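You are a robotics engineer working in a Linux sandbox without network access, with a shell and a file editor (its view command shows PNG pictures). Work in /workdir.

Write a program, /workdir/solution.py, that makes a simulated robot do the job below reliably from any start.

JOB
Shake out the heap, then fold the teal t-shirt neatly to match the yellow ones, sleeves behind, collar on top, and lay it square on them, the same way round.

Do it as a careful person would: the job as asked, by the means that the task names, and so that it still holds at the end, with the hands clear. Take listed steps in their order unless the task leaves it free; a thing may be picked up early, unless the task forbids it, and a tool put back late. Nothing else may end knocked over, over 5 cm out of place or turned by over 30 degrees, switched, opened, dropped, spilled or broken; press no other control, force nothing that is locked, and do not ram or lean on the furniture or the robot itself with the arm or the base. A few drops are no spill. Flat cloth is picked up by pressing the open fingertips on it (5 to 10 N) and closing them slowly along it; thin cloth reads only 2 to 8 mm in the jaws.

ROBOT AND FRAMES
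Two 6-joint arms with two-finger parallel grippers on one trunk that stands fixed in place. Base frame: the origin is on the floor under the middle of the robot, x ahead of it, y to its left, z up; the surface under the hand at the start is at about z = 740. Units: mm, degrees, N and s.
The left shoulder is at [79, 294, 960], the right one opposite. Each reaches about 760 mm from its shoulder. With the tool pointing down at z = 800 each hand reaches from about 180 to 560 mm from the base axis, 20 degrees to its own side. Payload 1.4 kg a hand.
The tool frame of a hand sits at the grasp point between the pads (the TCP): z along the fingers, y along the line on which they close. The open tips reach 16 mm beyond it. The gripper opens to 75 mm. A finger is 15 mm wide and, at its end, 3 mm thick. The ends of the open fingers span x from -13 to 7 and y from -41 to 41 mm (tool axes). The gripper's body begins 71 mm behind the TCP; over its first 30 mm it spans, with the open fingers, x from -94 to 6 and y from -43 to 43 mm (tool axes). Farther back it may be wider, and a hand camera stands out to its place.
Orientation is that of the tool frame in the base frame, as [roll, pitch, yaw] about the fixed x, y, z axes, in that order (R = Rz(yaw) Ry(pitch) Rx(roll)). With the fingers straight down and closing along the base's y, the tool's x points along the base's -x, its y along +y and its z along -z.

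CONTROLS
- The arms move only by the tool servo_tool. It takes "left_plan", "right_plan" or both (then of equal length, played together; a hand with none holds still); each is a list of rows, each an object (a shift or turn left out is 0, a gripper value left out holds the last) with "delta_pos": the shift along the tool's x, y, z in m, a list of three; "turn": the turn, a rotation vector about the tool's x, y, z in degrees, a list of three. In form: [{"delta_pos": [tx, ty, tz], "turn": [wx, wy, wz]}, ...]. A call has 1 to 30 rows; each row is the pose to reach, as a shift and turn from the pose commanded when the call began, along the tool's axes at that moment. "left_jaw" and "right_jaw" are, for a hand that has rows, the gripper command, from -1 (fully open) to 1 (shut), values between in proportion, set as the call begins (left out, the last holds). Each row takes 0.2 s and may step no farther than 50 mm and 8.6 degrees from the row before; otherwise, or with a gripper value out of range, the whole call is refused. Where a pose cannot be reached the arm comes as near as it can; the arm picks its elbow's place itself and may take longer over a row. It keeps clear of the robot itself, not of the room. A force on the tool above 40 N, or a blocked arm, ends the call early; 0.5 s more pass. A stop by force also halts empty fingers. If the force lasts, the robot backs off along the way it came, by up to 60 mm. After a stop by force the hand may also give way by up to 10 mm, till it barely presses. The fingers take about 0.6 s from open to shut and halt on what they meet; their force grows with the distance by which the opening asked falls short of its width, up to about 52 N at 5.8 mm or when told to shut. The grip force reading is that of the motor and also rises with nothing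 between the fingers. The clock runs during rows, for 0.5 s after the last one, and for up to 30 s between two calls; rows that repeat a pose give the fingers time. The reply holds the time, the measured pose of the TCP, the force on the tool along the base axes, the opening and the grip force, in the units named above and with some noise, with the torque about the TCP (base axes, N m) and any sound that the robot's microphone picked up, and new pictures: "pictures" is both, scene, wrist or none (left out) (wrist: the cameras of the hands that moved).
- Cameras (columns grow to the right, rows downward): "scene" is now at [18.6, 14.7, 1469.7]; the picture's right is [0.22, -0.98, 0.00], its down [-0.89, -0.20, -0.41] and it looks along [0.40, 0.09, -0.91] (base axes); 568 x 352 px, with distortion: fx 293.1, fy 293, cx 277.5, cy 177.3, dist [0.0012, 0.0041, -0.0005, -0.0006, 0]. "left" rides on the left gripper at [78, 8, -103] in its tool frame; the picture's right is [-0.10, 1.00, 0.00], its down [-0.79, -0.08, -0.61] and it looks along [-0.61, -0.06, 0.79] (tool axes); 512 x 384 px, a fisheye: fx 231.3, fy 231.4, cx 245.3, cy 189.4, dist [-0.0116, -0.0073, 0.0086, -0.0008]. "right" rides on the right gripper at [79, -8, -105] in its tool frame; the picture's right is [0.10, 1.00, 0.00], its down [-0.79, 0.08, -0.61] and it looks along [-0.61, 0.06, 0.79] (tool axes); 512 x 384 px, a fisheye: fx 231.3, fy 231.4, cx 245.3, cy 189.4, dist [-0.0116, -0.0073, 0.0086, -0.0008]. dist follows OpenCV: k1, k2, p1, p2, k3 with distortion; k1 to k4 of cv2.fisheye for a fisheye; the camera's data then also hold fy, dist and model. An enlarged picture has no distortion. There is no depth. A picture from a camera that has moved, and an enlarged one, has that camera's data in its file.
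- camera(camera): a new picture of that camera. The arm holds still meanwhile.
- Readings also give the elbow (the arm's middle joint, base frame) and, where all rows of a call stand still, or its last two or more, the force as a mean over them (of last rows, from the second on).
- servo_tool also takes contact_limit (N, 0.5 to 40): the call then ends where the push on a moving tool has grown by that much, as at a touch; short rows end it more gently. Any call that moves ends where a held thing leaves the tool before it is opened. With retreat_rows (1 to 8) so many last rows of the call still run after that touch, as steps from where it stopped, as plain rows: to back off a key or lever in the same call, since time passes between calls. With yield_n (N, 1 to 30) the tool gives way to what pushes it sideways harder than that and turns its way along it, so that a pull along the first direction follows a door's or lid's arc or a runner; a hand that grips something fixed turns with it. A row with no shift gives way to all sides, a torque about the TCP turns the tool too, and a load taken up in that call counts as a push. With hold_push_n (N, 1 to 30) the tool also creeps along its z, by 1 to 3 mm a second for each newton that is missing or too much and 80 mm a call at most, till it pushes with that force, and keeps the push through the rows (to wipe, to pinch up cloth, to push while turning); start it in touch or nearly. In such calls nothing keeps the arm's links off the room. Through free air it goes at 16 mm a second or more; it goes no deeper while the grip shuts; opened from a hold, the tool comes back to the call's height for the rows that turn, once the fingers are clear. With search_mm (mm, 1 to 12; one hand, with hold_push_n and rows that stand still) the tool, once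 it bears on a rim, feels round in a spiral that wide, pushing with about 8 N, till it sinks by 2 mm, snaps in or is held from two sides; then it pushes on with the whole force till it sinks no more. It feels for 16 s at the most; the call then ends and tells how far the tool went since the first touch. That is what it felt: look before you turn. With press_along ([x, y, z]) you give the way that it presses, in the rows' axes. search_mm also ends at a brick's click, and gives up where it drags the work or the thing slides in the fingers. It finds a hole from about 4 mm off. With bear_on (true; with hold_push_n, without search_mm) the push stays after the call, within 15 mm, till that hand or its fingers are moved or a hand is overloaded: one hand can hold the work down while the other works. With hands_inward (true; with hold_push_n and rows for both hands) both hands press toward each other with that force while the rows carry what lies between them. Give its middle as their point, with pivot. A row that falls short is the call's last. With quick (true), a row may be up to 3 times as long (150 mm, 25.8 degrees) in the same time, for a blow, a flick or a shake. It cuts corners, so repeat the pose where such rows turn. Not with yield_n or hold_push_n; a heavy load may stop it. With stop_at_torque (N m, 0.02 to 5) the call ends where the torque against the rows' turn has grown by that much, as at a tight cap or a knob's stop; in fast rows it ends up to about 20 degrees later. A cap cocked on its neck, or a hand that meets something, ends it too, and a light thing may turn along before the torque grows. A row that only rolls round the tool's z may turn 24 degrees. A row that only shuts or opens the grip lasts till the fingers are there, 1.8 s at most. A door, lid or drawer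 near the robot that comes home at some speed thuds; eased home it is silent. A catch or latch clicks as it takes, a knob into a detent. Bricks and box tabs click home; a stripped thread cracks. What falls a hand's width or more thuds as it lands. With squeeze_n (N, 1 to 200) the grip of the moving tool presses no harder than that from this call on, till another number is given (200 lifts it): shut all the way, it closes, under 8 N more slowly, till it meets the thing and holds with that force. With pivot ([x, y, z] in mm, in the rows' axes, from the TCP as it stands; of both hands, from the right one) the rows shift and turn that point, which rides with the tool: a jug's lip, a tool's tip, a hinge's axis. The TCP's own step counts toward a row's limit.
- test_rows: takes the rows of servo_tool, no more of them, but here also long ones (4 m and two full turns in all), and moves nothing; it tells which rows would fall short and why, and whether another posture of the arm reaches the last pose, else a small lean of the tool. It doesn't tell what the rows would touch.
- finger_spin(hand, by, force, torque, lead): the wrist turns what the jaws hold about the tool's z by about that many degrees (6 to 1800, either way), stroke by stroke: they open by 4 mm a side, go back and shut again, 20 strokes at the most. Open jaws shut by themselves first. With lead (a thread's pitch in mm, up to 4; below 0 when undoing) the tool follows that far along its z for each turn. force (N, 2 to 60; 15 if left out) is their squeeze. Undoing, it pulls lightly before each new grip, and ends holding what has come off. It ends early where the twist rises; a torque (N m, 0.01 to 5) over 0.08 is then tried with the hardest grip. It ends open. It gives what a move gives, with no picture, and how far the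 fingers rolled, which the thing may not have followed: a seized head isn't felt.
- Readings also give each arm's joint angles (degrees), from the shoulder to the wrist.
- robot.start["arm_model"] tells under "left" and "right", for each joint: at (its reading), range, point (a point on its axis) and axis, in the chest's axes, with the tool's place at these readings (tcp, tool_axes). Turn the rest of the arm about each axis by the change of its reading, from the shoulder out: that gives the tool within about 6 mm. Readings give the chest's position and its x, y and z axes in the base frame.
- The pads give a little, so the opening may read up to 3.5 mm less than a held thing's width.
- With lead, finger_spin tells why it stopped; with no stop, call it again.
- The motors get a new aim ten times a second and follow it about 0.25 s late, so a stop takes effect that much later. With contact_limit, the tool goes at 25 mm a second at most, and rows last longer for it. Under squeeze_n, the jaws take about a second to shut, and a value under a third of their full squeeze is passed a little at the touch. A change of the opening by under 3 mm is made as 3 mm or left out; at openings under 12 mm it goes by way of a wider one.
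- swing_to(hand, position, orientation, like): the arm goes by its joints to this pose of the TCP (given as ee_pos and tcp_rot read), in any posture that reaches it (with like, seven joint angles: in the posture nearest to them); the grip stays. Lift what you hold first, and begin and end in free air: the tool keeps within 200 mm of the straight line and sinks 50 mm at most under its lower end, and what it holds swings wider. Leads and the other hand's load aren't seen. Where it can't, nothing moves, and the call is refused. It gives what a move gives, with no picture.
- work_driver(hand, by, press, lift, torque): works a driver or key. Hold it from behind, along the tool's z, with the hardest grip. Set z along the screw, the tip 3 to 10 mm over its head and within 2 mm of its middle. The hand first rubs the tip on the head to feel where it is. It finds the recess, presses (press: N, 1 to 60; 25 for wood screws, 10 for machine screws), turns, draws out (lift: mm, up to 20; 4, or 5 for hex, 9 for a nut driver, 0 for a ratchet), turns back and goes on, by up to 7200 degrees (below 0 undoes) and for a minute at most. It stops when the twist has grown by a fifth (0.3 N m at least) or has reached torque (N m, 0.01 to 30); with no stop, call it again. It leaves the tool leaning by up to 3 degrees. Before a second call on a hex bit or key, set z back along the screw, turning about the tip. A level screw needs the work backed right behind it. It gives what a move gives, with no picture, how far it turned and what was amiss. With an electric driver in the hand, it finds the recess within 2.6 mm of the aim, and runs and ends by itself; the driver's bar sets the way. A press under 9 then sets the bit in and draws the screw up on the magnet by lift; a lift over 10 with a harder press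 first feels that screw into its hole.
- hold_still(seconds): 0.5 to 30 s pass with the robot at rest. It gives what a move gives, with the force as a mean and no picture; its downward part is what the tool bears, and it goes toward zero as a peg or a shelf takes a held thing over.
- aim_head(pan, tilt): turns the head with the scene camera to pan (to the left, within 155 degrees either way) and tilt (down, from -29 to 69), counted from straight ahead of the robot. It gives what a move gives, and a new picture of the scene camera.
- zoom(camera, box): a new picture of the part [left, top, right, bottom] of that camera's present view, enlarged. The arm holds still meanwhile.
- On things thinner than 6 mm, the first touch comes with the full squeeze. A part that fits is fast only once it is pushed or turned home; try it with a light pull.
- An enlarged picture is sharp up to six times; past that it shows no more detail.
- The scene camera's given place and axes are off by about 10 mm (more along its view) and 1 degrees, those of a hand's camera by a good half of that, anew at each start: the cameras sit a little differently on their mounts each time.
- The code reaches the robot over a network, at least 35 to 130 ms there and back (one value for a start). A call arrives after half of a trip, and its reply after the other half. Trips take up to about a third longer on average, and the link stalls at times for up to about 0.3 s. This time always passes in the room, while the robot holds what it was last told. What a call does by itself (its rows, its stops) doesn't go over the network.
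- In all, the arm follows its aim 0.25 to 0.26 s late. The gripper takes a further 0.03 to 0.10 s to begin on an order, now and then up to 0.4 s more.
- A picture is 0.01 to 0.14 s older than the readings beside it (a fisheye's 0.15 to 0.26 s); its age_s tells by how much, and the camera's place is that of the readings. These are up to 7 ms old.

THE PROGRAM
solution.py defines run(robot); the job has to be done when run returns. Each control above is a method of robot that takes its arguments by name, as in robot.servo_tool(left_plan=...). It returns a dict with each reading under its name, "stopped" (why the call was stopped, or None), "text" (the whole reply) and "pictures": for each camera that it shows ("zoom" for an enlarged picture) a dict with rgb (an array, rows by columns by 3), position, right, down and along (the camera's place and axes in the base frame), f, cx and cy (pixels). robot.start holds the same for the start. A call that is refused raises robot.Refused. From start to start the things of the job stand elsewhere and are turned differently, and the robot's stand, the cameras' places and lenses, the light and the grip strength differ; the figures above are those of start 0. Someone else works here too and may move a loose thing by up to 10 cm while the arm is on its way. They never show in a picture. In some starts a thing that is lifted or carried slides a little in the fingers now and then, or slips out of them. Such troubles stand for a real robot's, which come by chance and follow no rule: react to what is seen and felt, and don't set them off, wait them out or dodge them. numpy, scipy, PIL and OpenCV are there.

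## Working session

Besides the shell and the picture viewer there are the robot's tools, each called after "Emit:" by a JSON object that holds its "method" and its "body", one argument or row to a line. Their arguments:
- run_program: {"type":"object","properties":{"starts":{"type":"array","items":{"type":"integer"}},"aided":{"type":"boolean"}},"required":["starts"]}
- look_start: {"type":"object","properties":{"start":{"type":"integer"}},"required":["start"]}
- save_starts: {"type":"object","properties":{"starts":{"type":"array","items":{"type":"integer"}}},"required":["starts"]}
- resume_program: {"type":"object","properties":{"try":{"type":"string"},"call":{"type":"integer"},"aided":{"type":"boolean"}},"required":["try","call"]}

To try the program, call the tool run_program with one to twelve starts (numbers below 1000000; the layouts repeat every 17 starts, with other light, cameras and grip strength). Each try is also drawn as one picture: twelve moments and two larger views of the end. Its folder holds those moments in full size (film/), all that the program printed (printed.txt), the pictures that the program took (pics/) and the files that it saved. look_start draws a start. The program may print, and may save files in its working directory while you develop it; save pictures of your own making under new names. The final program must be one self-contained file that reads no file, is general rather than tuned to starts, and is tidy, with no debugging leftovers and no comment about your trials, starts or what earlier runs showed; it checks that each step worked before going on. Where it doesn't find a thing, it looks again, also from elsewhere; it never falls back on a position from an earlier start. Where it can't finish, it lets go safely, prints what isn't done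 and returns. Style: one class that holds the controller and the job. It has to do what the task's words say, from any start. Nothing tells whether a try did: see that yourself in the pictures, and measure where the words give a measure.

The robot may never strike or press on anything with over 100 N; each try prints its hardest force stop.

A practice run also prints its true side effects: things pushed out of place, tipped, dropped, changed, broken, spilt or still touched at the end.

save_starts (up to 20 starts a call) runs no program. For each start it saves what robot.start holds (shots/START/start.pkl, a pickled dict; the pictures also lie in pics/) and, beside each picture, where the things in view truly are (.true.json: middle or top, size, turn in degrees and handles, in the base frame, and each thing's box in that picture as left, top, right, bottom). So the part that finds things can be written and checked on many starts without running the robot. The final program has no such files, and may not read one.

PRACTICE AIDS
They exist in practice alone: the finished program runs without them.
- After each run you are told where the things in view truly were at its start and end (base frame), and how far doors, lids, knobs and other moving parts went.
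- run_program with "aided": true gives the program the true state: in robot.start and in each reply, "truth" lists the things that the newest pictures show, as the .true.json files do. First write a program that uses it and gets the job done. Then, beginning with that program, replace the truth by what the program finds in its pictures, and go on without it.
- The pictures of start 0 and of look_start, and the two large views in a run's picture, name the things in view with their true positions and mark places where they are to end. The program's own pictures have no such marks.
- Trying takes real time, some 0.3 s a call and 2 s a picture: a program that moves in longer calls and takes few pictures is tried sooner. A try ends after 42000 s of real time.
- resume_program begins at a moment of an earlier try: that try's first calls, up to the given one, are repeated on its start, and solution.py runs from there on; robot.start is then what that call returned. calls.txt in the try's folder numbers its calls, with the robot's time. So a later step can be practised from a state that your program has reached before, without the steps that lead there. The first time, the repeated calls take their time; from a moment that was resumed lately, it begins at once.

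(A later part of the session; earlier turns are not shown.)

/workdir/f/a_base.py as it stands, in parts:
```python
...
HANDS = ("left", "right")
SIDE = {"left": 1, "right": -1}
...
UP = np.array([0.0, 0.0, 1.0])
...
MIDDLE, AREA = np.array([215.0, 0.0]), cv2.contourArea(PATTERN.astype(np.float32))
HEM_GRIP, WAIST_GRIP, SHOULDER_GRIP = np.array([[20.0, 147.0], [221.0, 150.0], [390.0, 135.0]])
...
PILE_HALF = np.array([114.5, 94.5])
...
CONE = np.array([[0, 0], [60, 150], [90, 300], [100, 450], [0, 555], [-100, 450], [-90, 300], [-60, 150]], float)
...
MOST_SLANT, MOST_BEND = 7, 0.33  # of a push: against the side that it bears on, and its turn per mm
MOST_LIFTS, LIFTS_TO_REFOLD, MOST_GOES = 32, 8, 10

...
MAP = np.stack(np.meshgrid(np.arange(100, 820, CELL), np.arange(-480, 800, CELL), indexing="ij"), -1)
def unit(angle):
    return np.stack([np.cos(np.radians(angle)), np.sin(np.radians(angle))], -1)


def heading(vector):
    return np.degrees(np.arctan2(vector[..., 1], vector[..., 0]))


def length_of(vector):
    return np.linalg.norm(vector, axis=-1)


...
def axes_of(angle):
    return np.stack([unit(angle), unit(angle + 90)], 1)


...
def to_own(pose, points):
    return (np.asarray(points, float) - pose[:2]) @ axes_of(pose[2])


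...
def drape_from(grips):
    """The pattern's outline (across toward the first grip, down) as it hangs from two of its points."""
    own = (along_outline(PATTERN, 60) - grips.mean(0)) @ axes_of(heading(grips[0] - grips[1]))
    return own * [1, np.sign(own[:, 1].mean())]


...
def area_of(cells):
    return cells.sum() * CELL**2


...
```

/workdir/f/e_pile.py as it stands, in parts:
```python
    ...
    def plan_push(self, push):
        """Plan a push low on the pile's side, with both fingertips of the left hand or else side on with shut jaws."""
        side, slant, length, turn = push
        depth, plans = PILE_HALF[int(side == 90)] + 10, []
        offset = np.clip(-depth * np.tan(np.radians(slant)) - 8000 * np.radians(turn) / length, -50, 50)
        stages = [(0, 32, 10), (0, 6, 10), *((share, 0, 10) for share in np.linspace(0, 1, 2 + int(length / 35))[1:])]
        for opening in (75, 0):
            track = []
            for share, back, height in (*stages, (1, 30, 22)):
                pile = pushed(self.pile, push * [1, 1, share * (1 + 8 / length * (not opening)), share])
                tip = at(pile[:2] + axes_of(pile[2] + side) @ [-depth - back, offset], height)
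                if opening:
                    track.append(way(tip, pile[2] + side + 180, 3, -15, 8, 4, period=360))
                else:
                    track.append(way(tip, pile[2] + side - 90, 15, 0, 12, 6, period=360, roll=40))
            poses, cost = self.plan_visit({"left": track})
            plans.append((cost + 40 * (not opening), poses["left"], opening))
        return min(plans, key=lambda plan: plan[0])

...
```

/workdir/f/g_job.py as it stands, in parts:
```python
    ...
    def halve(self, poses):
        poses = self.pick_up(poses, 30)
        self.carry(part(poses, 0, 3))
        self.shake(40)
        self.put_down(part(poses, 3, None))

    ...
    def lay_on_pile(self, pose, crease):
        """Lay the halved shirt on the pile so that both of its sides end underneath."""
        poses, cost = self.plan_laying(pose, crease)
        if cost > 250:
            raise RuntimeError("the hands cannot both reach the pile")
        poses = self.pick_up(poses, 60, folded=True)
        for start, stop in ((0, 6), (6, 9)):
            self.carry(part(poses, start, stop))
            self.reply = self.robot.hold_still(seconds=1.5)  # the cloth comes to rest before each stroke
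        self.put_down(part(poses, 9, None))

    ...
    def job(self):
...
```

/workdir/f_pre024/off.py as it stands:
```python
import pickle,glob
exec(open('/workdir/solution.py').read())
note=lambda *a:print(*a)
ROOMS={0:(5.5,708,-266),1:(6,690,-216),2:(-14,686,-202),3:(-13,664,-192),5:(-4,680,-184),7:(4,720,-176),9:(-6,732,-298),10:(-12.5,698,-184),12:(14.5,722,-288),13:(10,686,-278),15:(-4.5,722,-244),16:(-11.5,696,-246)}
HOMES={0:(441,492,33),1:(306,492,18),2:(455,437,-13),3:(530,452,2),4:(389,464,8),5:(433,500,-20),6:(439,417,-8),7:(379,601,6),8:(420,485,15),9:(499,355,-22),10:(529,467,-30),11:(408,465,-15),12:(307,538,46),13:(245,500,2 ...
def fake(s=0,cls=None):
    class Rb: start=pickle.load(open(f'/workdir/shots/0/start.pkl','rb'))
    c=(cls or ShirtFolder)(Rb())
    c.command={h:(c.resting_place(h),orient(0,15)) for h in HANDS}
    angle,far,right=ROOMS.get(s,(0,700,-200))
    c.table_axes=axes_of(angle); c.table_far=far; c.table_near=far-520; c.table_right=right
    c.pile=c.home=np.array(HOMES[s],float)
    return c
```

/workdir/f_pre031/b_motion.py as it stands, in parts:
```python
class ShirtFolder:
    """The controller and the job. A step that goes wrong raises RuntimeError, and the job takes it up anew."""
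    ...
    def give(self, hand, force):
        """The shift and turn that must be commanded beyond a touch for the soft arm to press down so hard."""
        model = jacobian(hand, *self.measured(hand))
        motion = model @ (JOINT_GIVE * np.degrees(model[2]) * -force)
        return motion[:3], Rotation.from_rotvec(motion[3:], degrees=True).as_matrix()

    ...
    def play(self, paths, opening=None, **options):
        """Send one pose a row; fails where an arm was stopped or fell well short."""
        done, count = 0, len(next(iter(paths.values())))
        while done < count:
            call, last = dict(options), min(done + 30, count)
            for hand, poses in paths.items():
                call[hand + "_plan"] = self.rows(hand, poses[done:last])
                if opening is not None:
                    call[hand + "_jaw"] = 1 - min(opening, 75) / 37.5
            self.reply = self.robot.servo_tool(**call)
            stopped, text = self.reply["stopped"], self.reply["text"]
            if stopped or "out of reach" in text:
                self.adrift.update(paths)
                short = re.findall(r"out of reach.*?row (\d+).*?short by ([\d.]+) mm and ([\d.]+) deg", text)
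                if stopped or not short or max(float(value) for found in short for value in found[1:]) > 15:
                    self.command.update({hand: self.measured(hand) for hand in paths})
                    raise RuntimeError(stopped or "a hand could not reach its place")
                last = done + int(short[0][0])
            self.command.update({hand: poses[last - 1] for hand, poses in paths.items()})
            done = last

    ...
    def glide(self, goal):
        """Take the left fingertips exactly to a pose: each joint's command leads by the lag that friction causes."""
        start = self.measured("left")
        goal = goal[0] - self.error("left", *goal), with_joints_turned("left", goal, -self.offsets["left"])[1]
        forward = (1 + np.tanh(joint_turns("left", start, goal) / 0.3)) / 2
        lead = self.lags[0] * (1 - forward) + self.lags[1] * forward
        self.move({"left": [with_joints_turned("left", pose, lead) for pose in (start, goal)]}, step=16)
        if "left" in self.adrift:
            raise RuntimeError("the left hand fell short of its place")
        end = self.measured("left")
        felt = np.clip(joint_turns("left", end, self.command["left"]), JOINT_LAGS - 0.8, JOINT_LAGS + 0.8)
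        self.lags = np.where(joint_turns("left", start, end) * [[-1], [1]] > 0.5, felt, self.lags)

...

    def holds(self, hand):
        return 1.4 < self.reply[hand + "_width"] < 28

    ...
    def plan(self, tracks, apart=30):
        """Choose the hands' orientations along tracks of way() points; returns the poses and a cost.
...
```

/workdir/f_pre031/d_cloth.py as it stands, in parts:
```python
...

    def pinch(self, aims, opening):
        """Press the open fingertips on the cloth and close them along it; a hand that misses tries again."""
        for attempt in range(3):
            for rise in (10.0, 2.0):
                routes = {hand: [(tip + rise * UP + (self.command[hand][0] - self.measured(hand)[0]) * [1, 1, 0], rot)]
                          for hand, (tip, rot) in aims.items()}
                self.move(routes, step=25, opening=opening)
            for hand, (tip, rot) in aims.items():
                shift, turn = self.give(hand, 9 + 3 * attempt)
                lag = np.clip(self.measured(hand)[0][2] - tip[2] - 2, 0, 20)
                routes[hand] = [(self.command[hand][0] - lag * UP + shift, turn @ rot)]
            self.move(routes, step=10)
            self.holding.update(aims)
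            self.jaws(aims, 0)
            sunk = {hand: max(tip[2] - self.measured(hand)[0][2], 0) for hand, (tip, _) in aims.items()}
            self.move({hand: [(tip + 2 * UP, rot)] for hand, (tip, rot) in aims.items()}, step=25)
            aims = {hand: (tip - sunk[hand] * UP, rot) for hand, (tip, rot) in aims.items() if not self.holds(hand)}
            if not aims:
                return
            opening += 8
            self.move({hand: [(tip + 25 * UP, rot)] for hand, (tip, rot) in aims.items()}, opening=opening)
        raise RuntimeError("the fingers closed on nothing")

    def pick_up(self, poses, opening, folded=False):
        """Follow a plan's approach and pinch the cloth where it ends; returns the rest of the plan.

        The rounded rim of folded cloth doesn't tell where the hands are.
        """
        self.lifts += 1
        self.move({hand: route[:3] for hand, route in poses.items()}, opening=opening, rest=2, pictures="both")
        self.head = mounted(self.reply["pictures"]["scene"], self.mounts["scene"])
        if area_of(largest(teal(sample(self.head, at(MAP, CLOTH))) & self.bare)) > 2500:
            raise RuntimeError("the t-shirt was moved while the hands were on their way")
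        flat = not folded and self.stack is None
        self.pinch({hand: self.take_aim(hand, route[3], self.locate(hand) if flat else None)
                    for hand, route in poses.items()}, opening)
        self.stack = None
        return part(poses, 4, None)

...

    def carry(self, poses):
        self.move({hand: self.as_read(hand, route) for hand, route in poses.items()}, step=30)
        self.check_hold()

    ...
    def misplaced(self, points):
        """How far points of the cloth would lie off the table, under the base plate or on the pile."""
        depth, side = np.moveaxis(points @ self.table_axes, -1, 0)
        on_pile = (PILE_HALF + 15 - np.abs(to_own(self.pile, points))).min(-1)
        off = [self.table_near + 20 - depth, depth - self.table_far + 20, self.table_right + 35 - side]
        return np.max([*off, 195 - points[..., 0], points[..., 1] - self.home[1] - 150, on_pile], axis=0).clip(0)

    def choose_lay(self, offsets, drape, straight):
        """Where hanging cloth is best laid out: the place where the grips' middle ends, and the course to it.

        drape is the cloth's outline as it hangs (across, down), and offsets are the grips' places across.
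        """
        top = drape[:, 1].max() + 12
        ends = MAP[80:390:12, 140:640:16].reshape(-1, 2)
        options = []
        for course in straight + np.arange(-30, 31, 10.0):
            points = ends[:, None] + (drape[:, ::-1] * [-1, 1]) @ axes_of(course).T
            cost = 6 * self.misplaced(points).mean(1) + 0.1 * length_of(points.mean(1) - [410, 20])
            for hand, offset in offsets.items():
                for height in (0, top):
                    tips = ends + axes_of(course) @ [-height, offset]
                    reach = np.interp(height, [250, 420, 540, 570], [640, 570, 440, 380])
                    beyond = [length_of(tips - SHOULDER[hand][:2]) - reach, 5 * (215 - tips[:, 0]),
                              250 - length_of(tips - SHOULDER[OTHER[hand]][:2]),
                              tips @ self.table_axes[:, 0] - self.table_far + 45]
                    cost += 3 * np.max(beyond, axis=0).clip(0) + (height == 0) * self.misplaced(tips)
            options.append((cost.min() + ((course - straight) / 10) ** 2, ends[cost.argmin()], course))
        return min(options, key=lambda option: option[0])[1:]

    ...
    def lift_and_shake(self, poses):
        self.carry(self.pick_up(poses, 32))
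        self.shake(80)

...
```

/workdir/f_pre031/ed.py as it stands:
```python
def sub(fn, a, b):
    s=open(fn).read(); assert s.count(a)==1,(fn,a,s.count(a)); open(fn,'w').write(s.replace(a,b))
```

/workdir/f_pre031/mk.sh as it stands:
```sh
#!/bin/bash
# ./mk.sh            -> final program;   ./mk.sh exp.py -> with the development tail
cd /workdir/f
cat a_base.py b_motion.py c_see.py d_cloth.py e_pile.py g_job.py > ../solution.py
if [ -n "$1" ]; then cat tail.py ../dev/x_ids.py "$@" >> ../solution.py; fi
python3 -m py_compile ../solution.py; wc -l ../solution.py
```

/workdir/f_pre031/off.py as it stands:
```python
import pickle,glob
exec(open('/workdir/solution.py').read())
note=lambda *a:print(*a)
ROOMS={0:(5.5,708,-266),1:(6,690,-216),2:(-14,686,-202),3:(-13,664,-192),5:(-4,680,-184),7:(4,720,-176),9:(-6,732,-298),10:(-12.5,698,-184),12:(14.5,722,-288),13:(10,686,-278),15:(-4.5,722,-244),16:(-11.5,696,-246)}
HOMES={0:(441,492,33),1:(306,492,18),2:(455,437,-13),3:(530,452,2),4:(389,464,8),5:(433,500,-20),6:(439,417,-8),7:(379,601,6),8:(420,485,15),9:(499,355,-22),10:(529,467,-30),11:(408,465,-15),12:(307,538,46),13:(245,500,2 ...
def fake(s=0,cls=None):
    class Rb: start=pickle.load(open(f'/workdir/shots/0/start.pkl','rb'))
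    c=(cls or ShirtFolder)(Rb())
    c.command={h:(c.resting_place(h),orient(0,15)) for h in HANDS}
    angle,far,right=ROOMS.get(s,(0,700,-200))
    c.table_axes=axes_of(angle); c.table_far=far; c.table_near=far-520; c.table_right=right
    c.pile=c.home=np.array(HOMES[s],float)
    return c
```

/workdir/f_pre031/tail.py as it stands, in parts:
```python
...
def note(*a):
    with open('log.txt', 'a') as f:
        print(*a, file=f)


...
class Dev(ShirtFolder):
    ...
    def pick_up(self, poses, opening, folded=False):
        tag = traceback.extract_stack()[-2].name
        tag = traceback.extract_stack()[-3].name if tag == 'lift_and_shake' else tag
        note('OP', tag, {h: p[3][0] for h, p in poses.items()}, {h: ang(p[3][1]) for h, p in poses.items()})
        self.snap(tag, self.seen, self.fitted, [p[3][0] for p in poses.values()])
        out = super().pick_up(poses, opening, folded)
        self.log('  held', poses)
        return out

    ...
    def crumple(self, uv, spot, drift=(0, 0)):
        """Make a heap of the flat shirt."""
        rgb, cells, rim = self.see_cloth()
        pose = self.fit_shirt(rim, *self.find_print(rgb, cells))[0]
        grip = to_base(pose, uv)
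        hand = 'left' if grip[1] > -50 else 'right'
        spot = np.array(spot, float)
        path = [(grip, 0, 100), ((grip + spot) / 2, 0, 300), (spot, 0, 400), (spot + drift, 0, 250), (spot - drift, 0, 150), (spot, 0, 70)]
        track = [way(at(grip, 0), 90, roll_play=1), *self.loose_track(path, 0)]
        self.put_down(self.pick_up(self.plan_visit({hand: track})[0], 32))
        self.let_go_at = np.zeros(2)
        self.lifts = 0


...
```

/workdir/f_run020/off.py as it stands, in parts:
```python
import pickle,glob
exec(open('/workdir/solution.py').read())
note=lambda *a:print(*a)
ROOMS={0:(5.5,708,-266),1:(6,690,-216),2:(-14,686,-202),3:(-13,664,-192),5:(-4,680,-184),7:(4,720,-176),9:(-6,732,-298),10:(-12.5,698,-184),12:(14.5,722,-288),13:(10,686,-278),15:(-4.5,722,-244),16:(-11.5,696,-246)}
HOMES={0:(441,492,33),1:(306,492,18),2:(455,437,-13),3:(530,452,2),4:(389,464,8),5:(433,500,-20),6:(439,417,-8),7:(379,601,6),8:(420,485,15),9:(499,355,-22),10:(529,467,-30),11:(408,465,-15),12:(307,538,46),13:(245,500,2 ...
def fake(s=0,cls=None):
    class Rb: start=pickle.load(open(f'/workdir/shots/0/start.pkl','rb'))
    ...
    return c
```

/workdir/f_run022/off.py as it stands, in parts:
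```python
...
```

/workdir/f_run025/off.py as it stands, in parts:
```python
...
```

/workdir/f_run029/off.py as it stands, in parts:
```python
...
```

```bash
cd /workdir/f; cat > o28.py <<'EOF'
exec(open('off.py').read())
for s in (16,0,2,3,9,12,15):
    c=fake(s); out=[]
    for name,grips,senses in (('sh',SHOULDER_GRIP*[[1,1],[1,-1]],(1,)),('hem',HEM_GRIP*[[1,1],[1,-1]],(-1,)),('side',np.array([SHOULDER_GRIP,HEM_GRIP]),(1,-1)),('side2',np.array([HEM_GRIP,SHOULDER_GRIP]),(1,-1))):
        drape=drape_from(grips); half=length_of(grips[0]-grips[1])/2
        for sense in senses:
            end,course=c.choose_lay.__func__.__globals__['ShirtFolder'].choose_lay(c,{h:sense*SIDE[h]*half for h in HANDS},drape*[sense,1],90*(1-sense))
            pts=end+((drape*[sense,1])[:,::-1]*[-1,1])@axes_of(course).T
            tips=np.array([end+axes_of(course)@[0,o] for o in (half,-half)])
            onp=(PILE_HALF-np.abs(to_own(c.pile,pts))).min(-1).max()
            out.append('%s%+d (%d,%d)%d m%d t%d p%d'%(name,sense,*end,course,c.misplaced(pts).max(),c.misplaced(tips).max(),onp))
    print(s,' | '.join(out))
EOF
python3 o28.py
```

```text
16 sh+1 (634,-54)-10 m34 t0 p19 | hem-1 (220,-54)180 m42 t0 p27 | side+1 (652,162)-10 m50 t2 p3 | side-1 (220,-6)180 m125 t16 p24 | side2+1 (652,186)-10 m52 t0 p-2 | side2-1 (220,-6)180 m98 t16 p14
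0 sh+1 (634,90)0 m15 t0 p-68 | hem-1 (220,42)180 m37 t0 p-115 | side+1 (634,42)0 m81 t0 p-67 | side-1 (220,18)180 m98 t5 p-74 | side2+1 (634,66)0 m59 t0 p-65 | side2-1 (220,42)180 m119 t2 p-83
2 sh+1 (634,42)0 m9 t0 p-38 | hem-1 (220,-30)180 m24 t0 p-88 | side+1 (634,66)0 m21 t0 p-11 | side-1 (220,18)180 m127 t21 p-80 | side2+1 (634,114)0 m71 t0 p-3 | side2-1 (220,18)180 m98 t21 p-106
3 sh+1 (634,90)-10 m15 t0 p-5 | hem-1 (220,-6)180 m5 t0 p-103 | side+1 (634,114)0 m39 t0 p9 | side-1 (220,42)180 m107 t0 p-60 | side2+1 (652,114)-10 m95 t0 p-1 | side2-1 (220,66)180 m98 t6 p-85
9 sh+1 (634,-54)0 m1 t0 p-17 | hem-1 (220,-30)180 m47 t25 p-7 | side+1 (634,-30)0 m30 t0 p-12 | side-1 (220,-30)180 m145 t29 p-64 | side2+1 (634,18)0 m52 t0 p-14 | side2-1 (220,-30)180 m119 t29 p-68
12 sh+1 (634,114)0 m33 t0 p-86 | hem-1 (220,90)180 m47 t23 p-116 | side+1 (634,90)0 m85 t0 p-87 | side-1 (220,42)180 m98 t44 p-72 | side2+1 (634,114)0 m27 t0 p-73 | side2-1 (220,90)180 m137 t32 p-79
15 sh+1 (634,18)0 m0 t0 p-46 | hem-1 (220,-6)180 m35 t13 p-69 | side+1 (634,-6)0 m43 t0 p-77 | side-1 (220,-6)180 m134 t16 p-77 | side2+1 (634,90)0 m55 t0 p-29 | side2-1 (220,18)180 m116 t18 p-101
```

```bash
cd /workdir/f; cat > p15.py <<'EOF'
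from ed import sub
sub('d_cloth.py','''        top = drape[:, 1].max() + 12
        ends = MAP''','''        top, cloth = drape[:, 1].max() + 12, np.vstack([drape, (drape + drape.mean(0)) / 2])
        ends = MAP''')
sub('d_cloth.py','points = ends[:, None] + (drape[:, ::-1]','points = ends[:, None] + (cloth[:, ::-1]')
sub('d_cloth.py','cost = 6 * self.misplaced(points).mean(1)','cost = 12 * self.misplaced(points).mean(1)')
sub('d_cloth.py','''on_pile = (PILE_HALF + 15 - np.abs(to_own(self.pile, points))).min(-1)''','''along, across = np.moveaxis(to_own(self.pile, points), -1, 0)
        on_pile = np.minimum(PILE_HALF[0] + along, PILE_HALF[1] + across) + 15''')
sub('d_cloth.py','under the base plate or on the pile.','under the base plate, or on or past the pile.')
sub('b_motion.py','for value in found[1:]) > 15:','for value in found[1:]) > 30:')
sub('b_motion.py','for pose in (start, goal)]}, step=16)','for pose in (start, goal)]}, step=12)')
sub('e_pile.py','''        stages = [(0, 32, 10), (0, 6, 10), *((share, 0, 10) for share in np.linspace(0, 1, 2 + int(length / 35))[1:])]
        for opening in (75, 0):
            track = []
            for share, back, height in (*stages, (1, 30, 22)):
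''','''        stages = [(0, 6, 0), *((share, 0, 0) for share in np.linspace(0, 1, 2 + int(length / 35))[1:]), (1, 30, 12)]
        for opening, run_up, height in ((75, 32, 10), (0, 24, 12)):
            track = []
            for share, back, rise in ((0, run_up, 0), *stages):
''')
sub('e_pile.py','[-depth - back, offset], height)','[-depth - back, offset], height + rise)')
EOF
python3 p15.py; ./mk.sh none.py; python3 o28.py
```

```text
1638 ../solution.py
16 sh+1 (634,-54)-10 m34 t0 p19 | hem-1 (220,-54)180 m42 t0 p27 | side+1 (634,-30)0 m50 t0 p35 | side-1 (220,-6)180 m125 t16 p24 | side2+1 (652,-30)-10 m95 t0 p23 | side2-1 (220,-6)180 m98 t16 p14
0 sh+1 (634,90)0 m15 t0 p-68 | hem-1 (220,42)180 m37 t0 p-115 | side+1 (634,42)0 m81 t0 p-67 | side-1 (220,18)180 m98 t5 p-74 | side2+1 (634,66)0 m59 t0 p-65 | side2-1 (220,42)180 m119 t2 p-83
2 sh+1 (634,42)0 m9 t0 p-38 | hem-1 (220,-30)180 m24 t0 p-88 | side+1 (634,66)0 m21 t0 p-11 | side-1 (220,18)180 m127 t21 p-80 | side2+1 (634,90)0 m77 t0 p-27 | side2-1 (220,18)180 m98 t21 p-106
3 sh+1 (634,90)-10 m15 t0 p-5 | hem-1 (220,-6)180 m5 t0 p-103 | side+1 (634,114)0 m39 t0 p9 | side-1 (220,42)180 m107 t0 p-60 | side2+1 (652,114)-10 m95 t0 p-1 | side2-1 (220,66)180 m98 t6 p-85
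9 sh+1 (634,-54)0 m1 t0 p-17 | hem-1 (220,-30)180 m47 t25 p-7 | side+1 (634,-30)0 m30 t0 p-12 | side-1 (220,-30)180 m145 t29 p-64 | side2+1 (634,-30)0 m57 t0 p-44 | side2-1 (220,-30)180 m119 t29 p-68
12 sh+1 (634,114)0 m33 t0 p-86 | hem-1 (220,90)180 m47 t23 p-116 | side+1 (634,90)0 m85 t0 p-87 | side-1 (220,42)180 m98 t44 p-72 | side2+1 (634,114)0 m27 t0 p-73 | side2-1 (220,90)180 m137 t32 p-79
15 sh+1 (634,18)0 m0 t0 p-46 | hem-1 (220,-6)180 m35 t13 p-69 | side+1 (634,-6)0 m43 t0 p-77 | side-1 (220,-30)180 m133 t14 p-101 | side2+1 (634,90)0 m55 t0 p-29 | side2-1 (220,18)180 m116 t18 p-101
```

```bash
cd /workdir/f; grep -n "on_pile\|cloth\[:, ::-1\]" d_cloth.py; grep -n "run_up" e_pile.py; cat > o29.py <<'EOF'
exec(open('off.py').read())
for s in (16,0,2,3,9,10,12,13,15):
    c=fake(s); out=[]
    for h in HANDS:
        end,course=ShirtFolder.choose_lay(c,{h:0},CONE,-90*SIDE[h])
        pts=end+(CONE[:,::-1]*[-1,1])@axes_of(course).T
        out.append('%s (%d,%d)%d m%d p%d'%(h,*end,course,c.misplaced(pts).max(),(PILE_HALF-np.abs(to_own(c.pile,pts))).min(-1).max()))
    print(s,' | '.join(out))
EOF
python3 o29.py; grep -h "^  lay (" ../runs/02[469]_start*/log.txt | sort | uniq -c | sort -rn | head -20
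```

```text
94:        on_pile = np.minimum(PILE_HALF[0] + along, PILE_HALF[1] + across) + 15
96:        return np.max([*off, 195 - points[..., 0], points[..., 1] - self.home[1] - 150, on_pile], axis=0).clip(0)
107:            points = ends[:, None] + (cloth[:, ::-1] * [-1, 1]) @ axes_of(course).T
120:        for opening, run_up, height in ((75, 32, 10), (0, 24, 12)):
122:            for share, back, rise in ((0, run_up, 0), *stages):
16 left (328,-270)-100 m0 p-16 | right (346,258)100 m0 p-43
0 left (328,-198)-100 m0 p-16 | right (310,282)100 m71 p-109
2 left (346,-246)-100 m0 p-41 | right (310,282)100 m0 p-89
3 left (382,-246)-90 m0 p-43 | right (328,282)100 m5 p-93
9 left (310,-270)-100 m2 p-12 | right (346,258)100 m0 p-52
10 left (418,-222)-90 m0 p-77 | right (328,282)100 m17 p-166
12 left (328,-174)-100 m0 p-80 | right (310,282)100 m104 p-85
13 left (400,-174)-90 m0 p-70 | right (310,282)100 m88 p-132
15 left (382,-222)-90 m0 p-29 | right (328,282)100 m21 p-84
     12   lay (array([274.,  66.]), 170.0)
     10   lay (array([220., -54.]), 180.0)
     10   lay (array([ 328., -270.]), -100.0)
      9   lay (array([274.,  -6.]), 180.0)
      9   lay (array([ 418., -222.]), -90.0)
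      7   lay (array([634., -54.]), -10.0)
      7   lay (array([274., 138.]), 170.0)
      6   lay (array([ 292., -150.]), -100.0)
      5   lay (array([274.,  18.]), 180.0)
      5   lay (array([ 328., -198.]), -100.0)
      4   lay (array([634., 138.]), -10.0)
      4   lay (array([274.,  66.]), 180.0)
      4   lay (array([ 400., -102.]), -90.0)
      4   lay (array([ 346., -270.]), -100.0)
      3   lay (array([274.,  18.]), 170.0)
      3   lay (array([ 382., -246.]), -90.0)
      3   lay (array([ 364., -222.]), -90.0)
      2   lay (array([634.,  66.]), 0.0)
      2   lay (array([292.,  66.]), 170.0)
      2   lay (array([274., 186.]), 180.0)
```

```bash
cd /workdir/f; cat > p16.py <<'EOF'
from ed import sub
sub('d_cloth.py','''    def pinch(self, aims, opening):
        """Press the open fingertips on the cloth and close them along it; a hand that misses tries again."""
        for attempt in range(3):
''','''    def pinch(self, aims, opening, enough, inward):
        """Press the open fingertips on the cloth and close them along it.

        A hand that doesn't get enough cloth tries again, harder and so much farther inward.
        """
        middle = MAP[self.rim_distance < 0].mean(0)
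        for force, least in ((9, enough), (12, THIN), (15, THIN)):
''')
sub('d_cloth.py','self.give(hand, 9 + 3 * attempt)','self.give(hand, force)')
sub('d_cloth.py','''            aims = {hand: (tip - sunk[hand] * UP, rot) for hand, (tip, rot) in aims.items() if not self.holds(hand)}
''','''            aims = {hand: (tip + np.r_[inward * unit(heading(middle - tip[:2])), -sunk[hand]], rot)
                    for hand, (tip, rot) in aims.items() if not self.holds(hand, least)}
''')
sub('d_cloth.py','''    def pick_up(self, poses, opening, folded=False):
        """Follow a plan's approach and pinch the cloth where it ends; returns the rest of the plan.

        The rounded rim of folded cloth doesn't tell where the hands are.
        """
        self.lifts += 1
''','''    def pick_up(self, poses, folded=False):
        """Follow a plan's approach and pinch the cloth where it ends; returns the rest of the plan.

        The rounded rim of folded or heaped cloth doesn't tell where the hands are.
        """
        opening, enough, inward = (60, 3.0, 0) if folded else (30, 1.85, 12)
        self.lifts += 1
''')
sub('d_cloth.py','''        flat = not folded and self.stack is None
''','''        flat = not folded and self.stack is None and area_of(self.rim_distance < 0) > 0.19 * AREA
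''')
sub('d_cloth.py','for hand, route in poses.items()}, opening)\n        self.stack','for hand, route in poses.items()}, opening, enough, inward)\n        self.stack')
sub('d_cloth.py','self.carry(self.pick_up(poses, 32))','self.carry(self.pick_up(poses))')
sub('g_job.py','self.pick_up(poses, 30)','self.pick_up(poses)')
sub('g_job.py','self.pick_up(poses, 60, folded=True)','self.pick_up(poses, folded=True)')
sub('b_motion.py','''    def holds(self, hand):
        return 1.4 < self''','''    def holds(self, hand, least=THIN):
        return least < self''')
sub('a_base.py','MOST_LIFTS, LIFTS_TO_REFOLD','THIN = 1.4  # jaws that read less than this are empty\nMOST_LIFTS, LIFTS_TO_REFOLD')
sub('tail.py','def pick_up(self, poses, opening, folded=False):','def pick_up(self, poses, folded=False):')
sub('tail.py','super().pick_up(poses, opening, folded)','super().pick_up(poses, folded)')
sub('tail.py','[0], 32))','[0]))')
sub('tail.py','''    def carry(self, poses):''','''    def holds(self, hand, least=THIN):
        out = super().holds(hand, least)
        if not out:
            note('  NOT HELD', hand, self.reply[hand + '_width'], least)
        return out

    def carry(self, poses):''')
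EOF
python3 p16.py; cat > x31.py <<'EOF'


def run(robot):
    global MOST_LIFTS, MOST_GOES, REDO, LIFTS_TO_REFOLD
    MOST_LIFTS, MOST_GOES, REDO, LIFTS_TO_REFOLD = 5, 2, True, 7
    Dev(robot).job()
EOF
./mk.sh x31.py; cp -r /workdir/f /workdir/f_run031; python3 -c "print([2210+i for i in (0,1,3,5,7,9,10,11,12,13,14,15)], 2210%17)"
```

```text
1656 ../solution.py
[2210, 2211, 2213, 2215, 2217, 2219, 2220, 2221, 2222, 2223, 2224, 2225] 0
```

Emit:
{"method": "run_program", "body": {
  "starts": [2210,2211,2213,2215,2217,2219,2220,2221,2222,2223,2224,2225],
  "aided": true
}}

```text
start 2210: the program ran to its end; ended at 184 s after 99 calls; force stops 0; side effects: none; picture: runs/031_start2210/film.png
truly, at the start (base frame, mm): teal t-shirt middle [461.0, 77.0, 742.0], its own corners (two of the hem, then the upper outer ends) [[220.0, 230.0, 742.0], [239.0, -102.0, 742.0], [589.0, -169.0, 743.0], [562.0, 335.0, 743.0]], the middle of its top edge [663.0, 88.0, 742.0], 100% lying open; folded yellow t-shirt middle [442.0, 492.0, 771.0], turned -57.0 degrees; folded yellow t-shirt middle [448.0, 497.0, 750.0], turned -60.0 degrees
truly, at the end (base frame, mm): teal t-shirt middle [429.0, 476.0, 793.0], its own corners (two of the hem, then the upper outer ends) [[493.0, 548.0, 783.0], [502.0, 495.0, 785.0], [426.0, 529.0, 783.0], [459.0, 462.0, 796.0]], the middle of its top edge [530.0, 540.0, 781.0], 30% lying open; folded yellow t-shirt middle [433.0, 477.0, 771.0], turned -58.0 degrees; folded yellow t-shirt middle [442.0, 476.0, 750.0], turned -59.0 degrees; tea towel middle [-61.0, 650.0, 913.0], its own corners [[116.0, 552.0, 911.0], [114.0, 556.0, 913.0], [107.0, 555.0, 914.0], [102.0, 554.0, 916.0]], 27% lying open
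truly, parts that move: blender speed dial turns from 0 (shut) to 120 (open) degrees: 0 at the start, 0 to 0 on the way, 0 at the end
The t-shirt lies folded on the pile.

start 2211: the program ran to its end; ended at 195 s after 101 calls; force stops 0; side effects: none; picture: runs/031_start2211/film.png
truly, at the start (base frame, mm): teal t-shirt middle [412.0, 133.0, 742.0], its own corners (two of the hem, then the upper outer ends) [[165.0, 276.0, 742.0], [197.0, -55.0, 742.0], [550.0, -108.0, 743.0], [502.0, 395.0, 743.0]], the middle of its top edge [614.0, 152.0, 742.0], 100% lying open; folded yellow t-shirt middle [306.0, 492.0, 771.0], turned -72.0 degrees; folded yellow t-shirt middle [315.0, 505.0, 750.0], turned -75.0 degrees
truly, at the end (base frame, mm): teal t-shirt middle [315.0, 491.0, 793.0], its own corners (two of the hem, then the upper outer ends) [[387.0, 543.0, 783.0], [407.0, 495.0, 783.0], [340.0, 549.0, 783.0], [333.0, 463.0, 791.0]], the middle of its top edge [429.0, 528.0, 783.0], 29% lying open; folded yellow t-shirt middle [326.0, 490.0, 771.0], turned -72.0 degrees; folded yellow t-shirt middle [336.0, 498.0, 750.0], turned -73.0 degrees
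The t-shirt lies folded on the pile.

start 2213: the program ran to its end; ended at 180 s after 95 calls; force stops 0; side effects: none; picture: runs/031_start2213/film.png
truly, at the start (base frame, mm): teal t-shirt middle [427.0, 3.0, 742.0], its own corners (two of the hem, then the upper outer ends) [[237.0, 215.0, 742.0], [165.0, -110.0, 742.0], [485.0, -268.0, 743.0], [594.0, 224.0, 743.0]], the middle of its top edge [625.0, -41.0, 742.0], 100% lying open; folded yellow t-shirt middle [530.0, 452.0, 771.0], turned -88.0 degrees; folded yellow t-shirt middle [542.0, 461.0, 750.0], turned -91.0 degrees
truly, at the end (base frame, mm): teal t-shirt middle [525.0, 432.0, 792.0], its own corners (two of the hem, then the upper outer ends) [[626.0, 464.0, 783.0], [612.0, 402.0, 783.0], [548.0, 464.0, 783.0], [539.0, 396.0, 792.0]], the middle of its top edge [639.0, 448.0, 788.0], 30% lying open; tea towel middle [122.0, 718.0, 913.0], its own corners [[258.0, 568.0, 911.0], [257.0, 573.0, 913.0], [251.0, 574.0, 914.0], [246.0, 575.0, 916.0]], 27% lying open; folded yellow t-shirt middle [527.0, 440.0, 771.0], turned -87.0 degrees; folded yellow t-shirt middle [533.0, 442.0, 750.0], turned -87.0 degrees; blender speed dial middle [232.0, 917.0, 995.0], turned to 0.0 degrees (shut 0.0, open 120.0)
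truly, parts that move: blender speed dial turns from 0 (shut) to 120 (open) degrees: 0 at the start, 0 to 0 on the way, 0 at the end
The t-shirt lies folded on the pile.

start 2215: the program ran to its end; ended at 188 s after 99 calls; force stops 0; side effects: none; picture: runs/031_start2215/film.png
truly, at the start (base frame, mm): teal t-shirt middle [427.0, 78.0, 742.0], its own corners (two of the hem, then the upper outer ends) [[221.0, 275.0, 742.0], [174.0, -54.0, 742.0], [505.0, -188.0, 743.0], [575.0, 312.0, 743.0]], the middle of its top edge [628.0, 50.0, 742.0], 100% lying open; folded yellow t-shirt middle [433.0, 500.0, 771.0], turned -110.0 degrees; folded yellow t-shirt middle [443.0, 500.0, 750.0], turned -113.0 degrees
truly, at the end (base frame, mm): teal t-shirt middle [450.0, 485.0, 792.0], its own corners (two of the hem, then the upper outer ends) [[565.0, 478.0, 783.0], [512.0, 460.0, 783.0], [468.0, 533.0, 783.0], [459.0, 449.0, 795.0]], the middle of its top edge [560.0, 443.0, 785.0], 29% lying open; folded yellow t-shirt middle [458.0, 480.0, 771.0], turned -107.0 degrees; folded yellow t-shirt middle [467.0, 472.0, 750.0], turned -106.0 degrees; tea towel middle [23.0, 737.0, 913.0], its own corners [[181.0, 610.0, 911.0], [180.0, 615.0, 913.0], [173.0, 615.0, 914.0], [168.0, 615.0, 916.0]], 27% lying open
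truly, parts that move: blender speed dial turns from 0 (shut) to 120 (open) degrees: 0 at the start, 0 to 0 on the way, 0 at the end
The t-shirt lies folded on the pile.

start 2217: the program ran to its end; ended at 204 s after 114 calls; force stops 0; side effects: none; picture: runs/031_start2217/film.png
truly, at the start (base frame, mm): teal t-shirt middle [480.0, 156.0, 742.0], its own corners (two of the hem, then the upper outer ends) [[244.0, 317.0, 742.0], [252.0, -16.0, 742.0], [600.0, -93.0, 743.0], [588.0, 411.0, 743.0]], the middle of its top edge [682.0, 161.0, 742.0], 100% lying open; folded yellow t-shirt middle [379.0, 601.0, 771.0], turned -84.0 degrees; folded yellow t-shirt middle [389.0, 606.0, 750.0], turned -87.0 degrees
truly, at the end (base frame, mm): teal t-shirt middle [387.0, 601.0, 793.0], its own corners (two of the hem, then the upper outer ends) [[480.0, 654.0, 783.0], [455.0, 596.0, 785.0], [405.0, 651.0, 782.0], [403.0, 578.0, 801.0]], the middle of its top edge [502.0, 616.0, 783.0], 29% lying open; folded yellow t-shirt middle [395.0, 595.0, 771.0], turned -81.0 degrees; folded yellow t-shirt middle [408.0, 598.0, 750.0], turned -83.0 degrees; tea towel middle [-37.0, 743.0, 913.0], its own corners [[137.0, 640.0, 911.0], [135.0, 644.0, 913.0], [128.0, 643.0, 914.0], [123.0, 643.0, 916.0]], 27% lying open
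truly, parts that move: blender speed dial turns from 0 (shut) to 120 (open) degrees: 0 at the start, 0 to 0 on the way, 0 at the end
The t-shirt lies folded on the pile.

start 2219: the program ran to its end; ended at 165 s after 94 calls; force stops 0; side effects: none; picture: runs/031_start2219/film.png
truly, at the start (base frame, mm): teal t-shirt middle [451.0, -39.0, 742.0], its own corners (two of the hem, then the upper outer ends) [[243.0, 156.0, 742.0], [200.0, -174.0, 742.0], [532.0, -304.0, 743.0], [598.0, 196.0, 743.0]], the middle of its top edge [652.0, -65.0, 742.0], 100% lying open; folded yellow t-shirt middle [499.0, 355.0, 771.0], turned -112.0 degrees; folded yellow t-shirt middle [508.0, 354.0, 750.0], turned -115.0 degrees
truly, at the end (base frame, mm): teal t-shirt middle [489.0, 336.0, 793.0], its own corners (two of the hem, then the upper outer ends) [[579.0, 327.0, 783.0], [547.0, 277.0, 792.0], [525.0, 352.0, 782.0], [481.0, 307.0, 787.0]], the middle of its top edge [604.0, 299.0, 782.0], 31% lying open; tea towel middle [89.0, 612.0, 913.0], its own corners [[242.0, 480.0, 911.0], [240.0, 485.0, 913.0], [234.0, 484.0, 914.0], [229.0, 485.0, 916.0]], 27% lying open; folded yellow t-shirt middle [499.0, 340.0, 771.0], turned -110.0 degrees; folded yellow t-shirt middle [506.0, 334.0, 750.0], turned -109.0 degrees; blender speed dial middle [173.0, 823.0, 995.0], turned to 0.0 degrees (shut 0.0, open 120.0); washing basket middle [576.0, 742.0, 782.0], turned -96.0 degrees; blender middle [183.0, 915.0, 985.0], turned -6.0 degrees
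truly, parts that move: blender speed dial turns from 0 (shut) to 120 (open) degrees: 0 at the start, 0 to 0 on the way, 0 at the end; top kitchen unit drawer slides from 0 (shut) to 475 (open) mm: 0 at the start, 0 to 0 on the way, 0 at the end
The t-shirt lies folded on the pile.

start 2220: the program ran to its end; ended at 199 s after 111 calls; force stops 0; side effects: none; picture: runs/031_start2220/film.png
truly, at the start (base frame, mm): teal t-shirt middle [436.0, -10.0, 742.0], its own corners (two of the hem, then the upper outer ends) [[247.0, 204.0, 742.0], [173.0, -121.0, 742.0], [491.0, -282.0, 743.0], [604.0, 210.0, 743.0]], the middle of its top edge [633.0, -55.0, 742.0], 100% lying open; folded yellow t-shirt middle [530.0, 466.0, 771.0], turned -120.0 degrees; folded yellow t-shirt middle [539.0, 465.0, 750.0], turned -122.0 degrees
truly, at the end (base frame, mm): teal t-shirt middle [510.0, 469.0, 793.0], its own corners (two of the hem, then the upper outer ends) [[615.0, 466.0, 783.0], [560.0, 433.0, 786.0], [550.0, 503.0, 783.0], [503.0, 445.0, 787.0]], the middle of its top edge [619.0, 421.0, 783.0], 30% lying open; tea towel middle [155.0, 720.0, 913.0], its own corners [[291.0, 571.0, 911.0], [290.0, 576.0, 913.0], [284.0, 576.0, 914.0], [279.0, 578.0, 916.0]], 27% lying open; folded yellow t-shirt middle [520.0, 462.0, 771.0], turned -113.0 degrees; folded yellow t-shirt middle [525.0, 453.0, 750.0], turned -113.0 degrees; blender speed dial middle [263.0, 920.0, 995.0], turned to 0.0 degrees (shut 0.0, open 120.0)
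truly, parts that move: blender speed dial turns from 0 (shut) to 120 (open) degrees: 0 at the start, 0 to 0 on the way, 0 at the end
The t-shirt lies folded on the pile.

start 2221: the program ran to its end; ended at 236 s after 131 calls; force stops 1, the hardest at 44 N; side effects: none; picture: runs/031_start2221/film.png
truly, at the start (base frame, mm): teal t-shirt middle [415.0, 19.0, 742.0], its own corners (two of the hem, then the upper outer ends) [[170.0, 164.0, 742.0], [199.0, -168.0, 742.0], [552.0, -223.0, 743.0], [507.0, 280.0, 743.0]], the middle of its top edge [617.0, 36.0, 742.0], 100% lying open; folded yellow t-shirt middle [408.0, 464.0, 771.0], turned -105.0 degrees; folded yellow t-shirt middle [417.0, 466.0, 750.0], turned -108.0 degrees
truly, at the end (base frame, mm): teal t-shirt middle [419.0, 451.0, 793.0], its own corners (two of the hem, then the upper outer ends) [[517.0, 445.0, 783.0], [490.0, 395.0, 783.0], [443.0, 478.0, 783.0], [417.0, 417.0, 788.0]], the middle of its top edge [534.0, 422.0, 783.0], 30% lying open; folded yellow t-shirt middle [426.0, 448.0, 771.0], turned -105.0 degrees; folded yellow t-shirt middle [435.0, 445.0, 750.0], turned -105.0 degrees; tea towel middle [-47.0, 623.0, 913.0], its own corners [[124.0, 515.0, 911.0], [122.0, 520.0, 913.0], [115.0, 518.0, 914.0], [111.0, 518.0, 916.0]], 27% lying open; washing basket middle [417.0, 823.0, 782.0], turned -88.0 degrees
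truly, parts that move: blender speed dial turns from 0 (shut) to 120 (open) degrees: 0 at the start, 0 to 0 on the way, 0 at the end
Trouble: stopped in row 5 (right hand): the force on the tool passed its limit at 44 N (the readings are from after the stop); the commanded pose is now the measured one
Not yet right: the t-shirt does not lie folded on the pile
The t-shirt lies folded on the pile.

start 2222: the program ran to its end; ended at 192 s after 104 calls; force stops 0; side effects: none; picture: runs/031_start2222/film.png
truly, at the start (base frame, mm): teal t-shirt middle [465.0, 142.0, 742.0], its own corners (two of the hem, then the upper outer ends) [[199.0, 245.0, 742.0], [282.0, -77.0, 742.0], [639.0, -74.0, 743.0], [513.0, 414.0, 743.0]], the middle of its top edge [661.0, 192.0, 742.0], 100% lying open; folded yellow t-shirt middle [307.0, 538.0, 771.0], turned -44.0 degrees; folded yellow t-shirt middle [311.0, 545.0, 750.0], turned -47.0 degrees
truly, at the end (base frame, mm): teal t-shirt middle [321.0, 525.0, 793.0], its own corners (two of the hem, then the upper outer ends) [[348.0, 607.0, 783.0], [381.0, 566.0, 783.0], [291.0, 569.0, 783.0], [359.0, 532.0, 794.0]], the middle of its top edge [406.0, 613.0, 783.0], 29% lying open; folded yellow t-shirt middle [325.0, 540.0, 771.0], turned -42.0 degrees; folded yellow t-shirt middle [330.0, 544.0, 750.0], turned -42.0 degrees
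The t-shirt lies folded on the pile.

start 2223: the program ran to its end; ended at 156 s after 86 calls; force stops 2, the hardest at 42 N; side effects: none; picture: runs/031_start2223/film.png
truly, at the start (base frame, mm): teal t-shirt middle [432.0, 109.0, 742.0], its own corners (two of the hem, then the upper outer ends) [[181.0, 243.0, 742.0], [224.0, -87.0, 742.0], [579.0, -127.0, 743.0], [513.0, 374.0, 743.0]], the middle of its top edge [633.0, 135.0, 742.0], 100% lying open; folded yellow t-shirt middle [245.0, 500.0, 771.0], turned -70.0 degrees; folded yellow t-shirt middle [253.0, 514.0, 750.0], turned -73.0 degrees
truly, at the end (base frame, mm): teal t-shirt middle [431.0, -34.0, 748.0], its own corners (two of the hem, then the upper outer ends) [[347.0, 122.0, 742.0], [608.0, -35.0, 742.0], [598.0, -136.0, 741.0], [324.0, 78.0, 745.0]], the middle of its top edge [491.0, 64.0, 742.0], 52% lying open; folded yellow t-shirt middle [250.0, 491.0, 771.0], turned -68.0 degrees; folded yellow t-shirt middle [258.0, 505.0, 750.0], turned -70.0 degrees
Trouble: stopped in row 5 (right hand): the force on the tool passed its limit at 42 N (the readings are from after the stop); the commanded pose is now the measured one
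Not yet right: the t-shirt does not lie folded on the pile
Trouble: stopped in row 5 (right hand): the force on the tool passed its limit at 41 N (the readings are from after the stop); the commanded pose is now the measured one
Not yet right: the t-shirt does not lie folded on the pile
Not done: the t-shirt does not lie folded on the pile

start 2224: the program ran to its end; ended at 177 s after 94 calls; force stops 0; side effects: none; picture: runs/031_start2224/film.png
truly, at the start (base frame, mm): teal t-shirt middle [474.0, 26.0, 742.0], its own corners (two of the hem, then the upper outer ends) [[235.0, 183.0, 742.0], [249.0, -150.0, 742.0], [599.0, -221.0, 743.0], [578.0, 283.0, 743.0]], the middle of its top edge [676.0, 34.0, 742.0], 100% lying open; folded yellow t-shirt middle [429.0, 460.0, 771.0], turned -55.0 degrees; folded yellow t-shirt middle [434.0, 466.0, 750.0], turned -58.0 degrees
truly, at the end (base frame, mm): teal t-shirt middle [409.0, 440.0, 793.0], its own corners (two of the hem, then the upper outer ends) [[466.0, 520.0, 783.0], [464.0, 461.0, 787.0], [402.0, 487.0, 783.0], [432.0, 425.0, 788.0]], the middle of its top edge [505.0, 515.0, 783.0], 31% lying open; folded yellow t-shirt middle [423.0, 447.0, 771.0], turned -53.0 degrees; folded yellow t-shirt middle [431.0, 447.0, 750.0], turned -55.0 degrees; tea towel middle [-2.0, 636.0, 913.0], its own corners [[165.0, 523.0, 911.0], [163.0, 527.0, 913.0], [156.0, 526.0, 914.0], [152.0, 526.0, 916.0]], 27% lying open; washing basket middle [468.0, 821.0, 782.0], turned -90.0 degrees; blender speed dial middle [57.0, 855.0, 995.0], turned to 0.0 degrees (shut 0.0, open 120.0)
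truly, parts that move: blender speed dial turns from 0 (shut) to 120 (open) degrees: 0 at the start, 0 to 0 on the way, 0 at the end
The t-shirt lies folded on the pile.

start 2225: the program ran to its end; ended at 176 s after 93 calls; force stops 0; side effects: none; picture: runs/031_start2225/film.png
truly, at the start (base frame, mm): teal t-shirt middle [464.0, 23.0, 742.0], its own corners (two of the hem, then the upper outer ends) [[255.0, 217.0, 742.0], [213.0, -113.0, 742.0], [545.0, -242.0, 743.0], [610.0, 258.0, 743.0]], the middle of its top edge [665.0, -3.0, 742.0], 100% lying open; folded yellow t-shirt middle [525.0, 418.0, 771.0], turned -89.0 degrees; folded yellow t-shirt middle [537.0, 425.0, 750.0], turned -91.0 degrees
truly, at the end (base frame, mm): teal t-shirt middle [507.0, 406.0, 794.0], its own corners (two of the hem, then the upper outer ends) [[608.0, 432.0, 783.0], [590.0, 384.0, 783.0], [532.0, 443.0, 782.0], [503.0, 382.0, 787.0]], the middle of its top edge [616.0, 415.0, 789.0], 29% lying open; folded yellow t-shirt middle [514.0, 402.0, 771.0], turned -88.0 degrees; tea towel middle [63.0, 673.0, 913.0], its own corners [[220.0, 546.0, 911.0], [218.0, 551.0, 913.0], [211.0, 550.0, 914.0], [207.0, 550.0, 916.0]], 27% lying open; folded yellow t-shirt middle [525.0, 410.0, 750.0], turned -88.0 degrees; blender speed dial middle [141.0, 886.0, 995.0], turned to 0.0 degrees (shut 0.0, open 120.0)
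truly, parts that move: blender speed dial turns from 0 (shut) to 120 (open) degrees: 0 at the start, 0 to 0 on the way, 0 at the end
The t-shirt lies folded on the pile.
```

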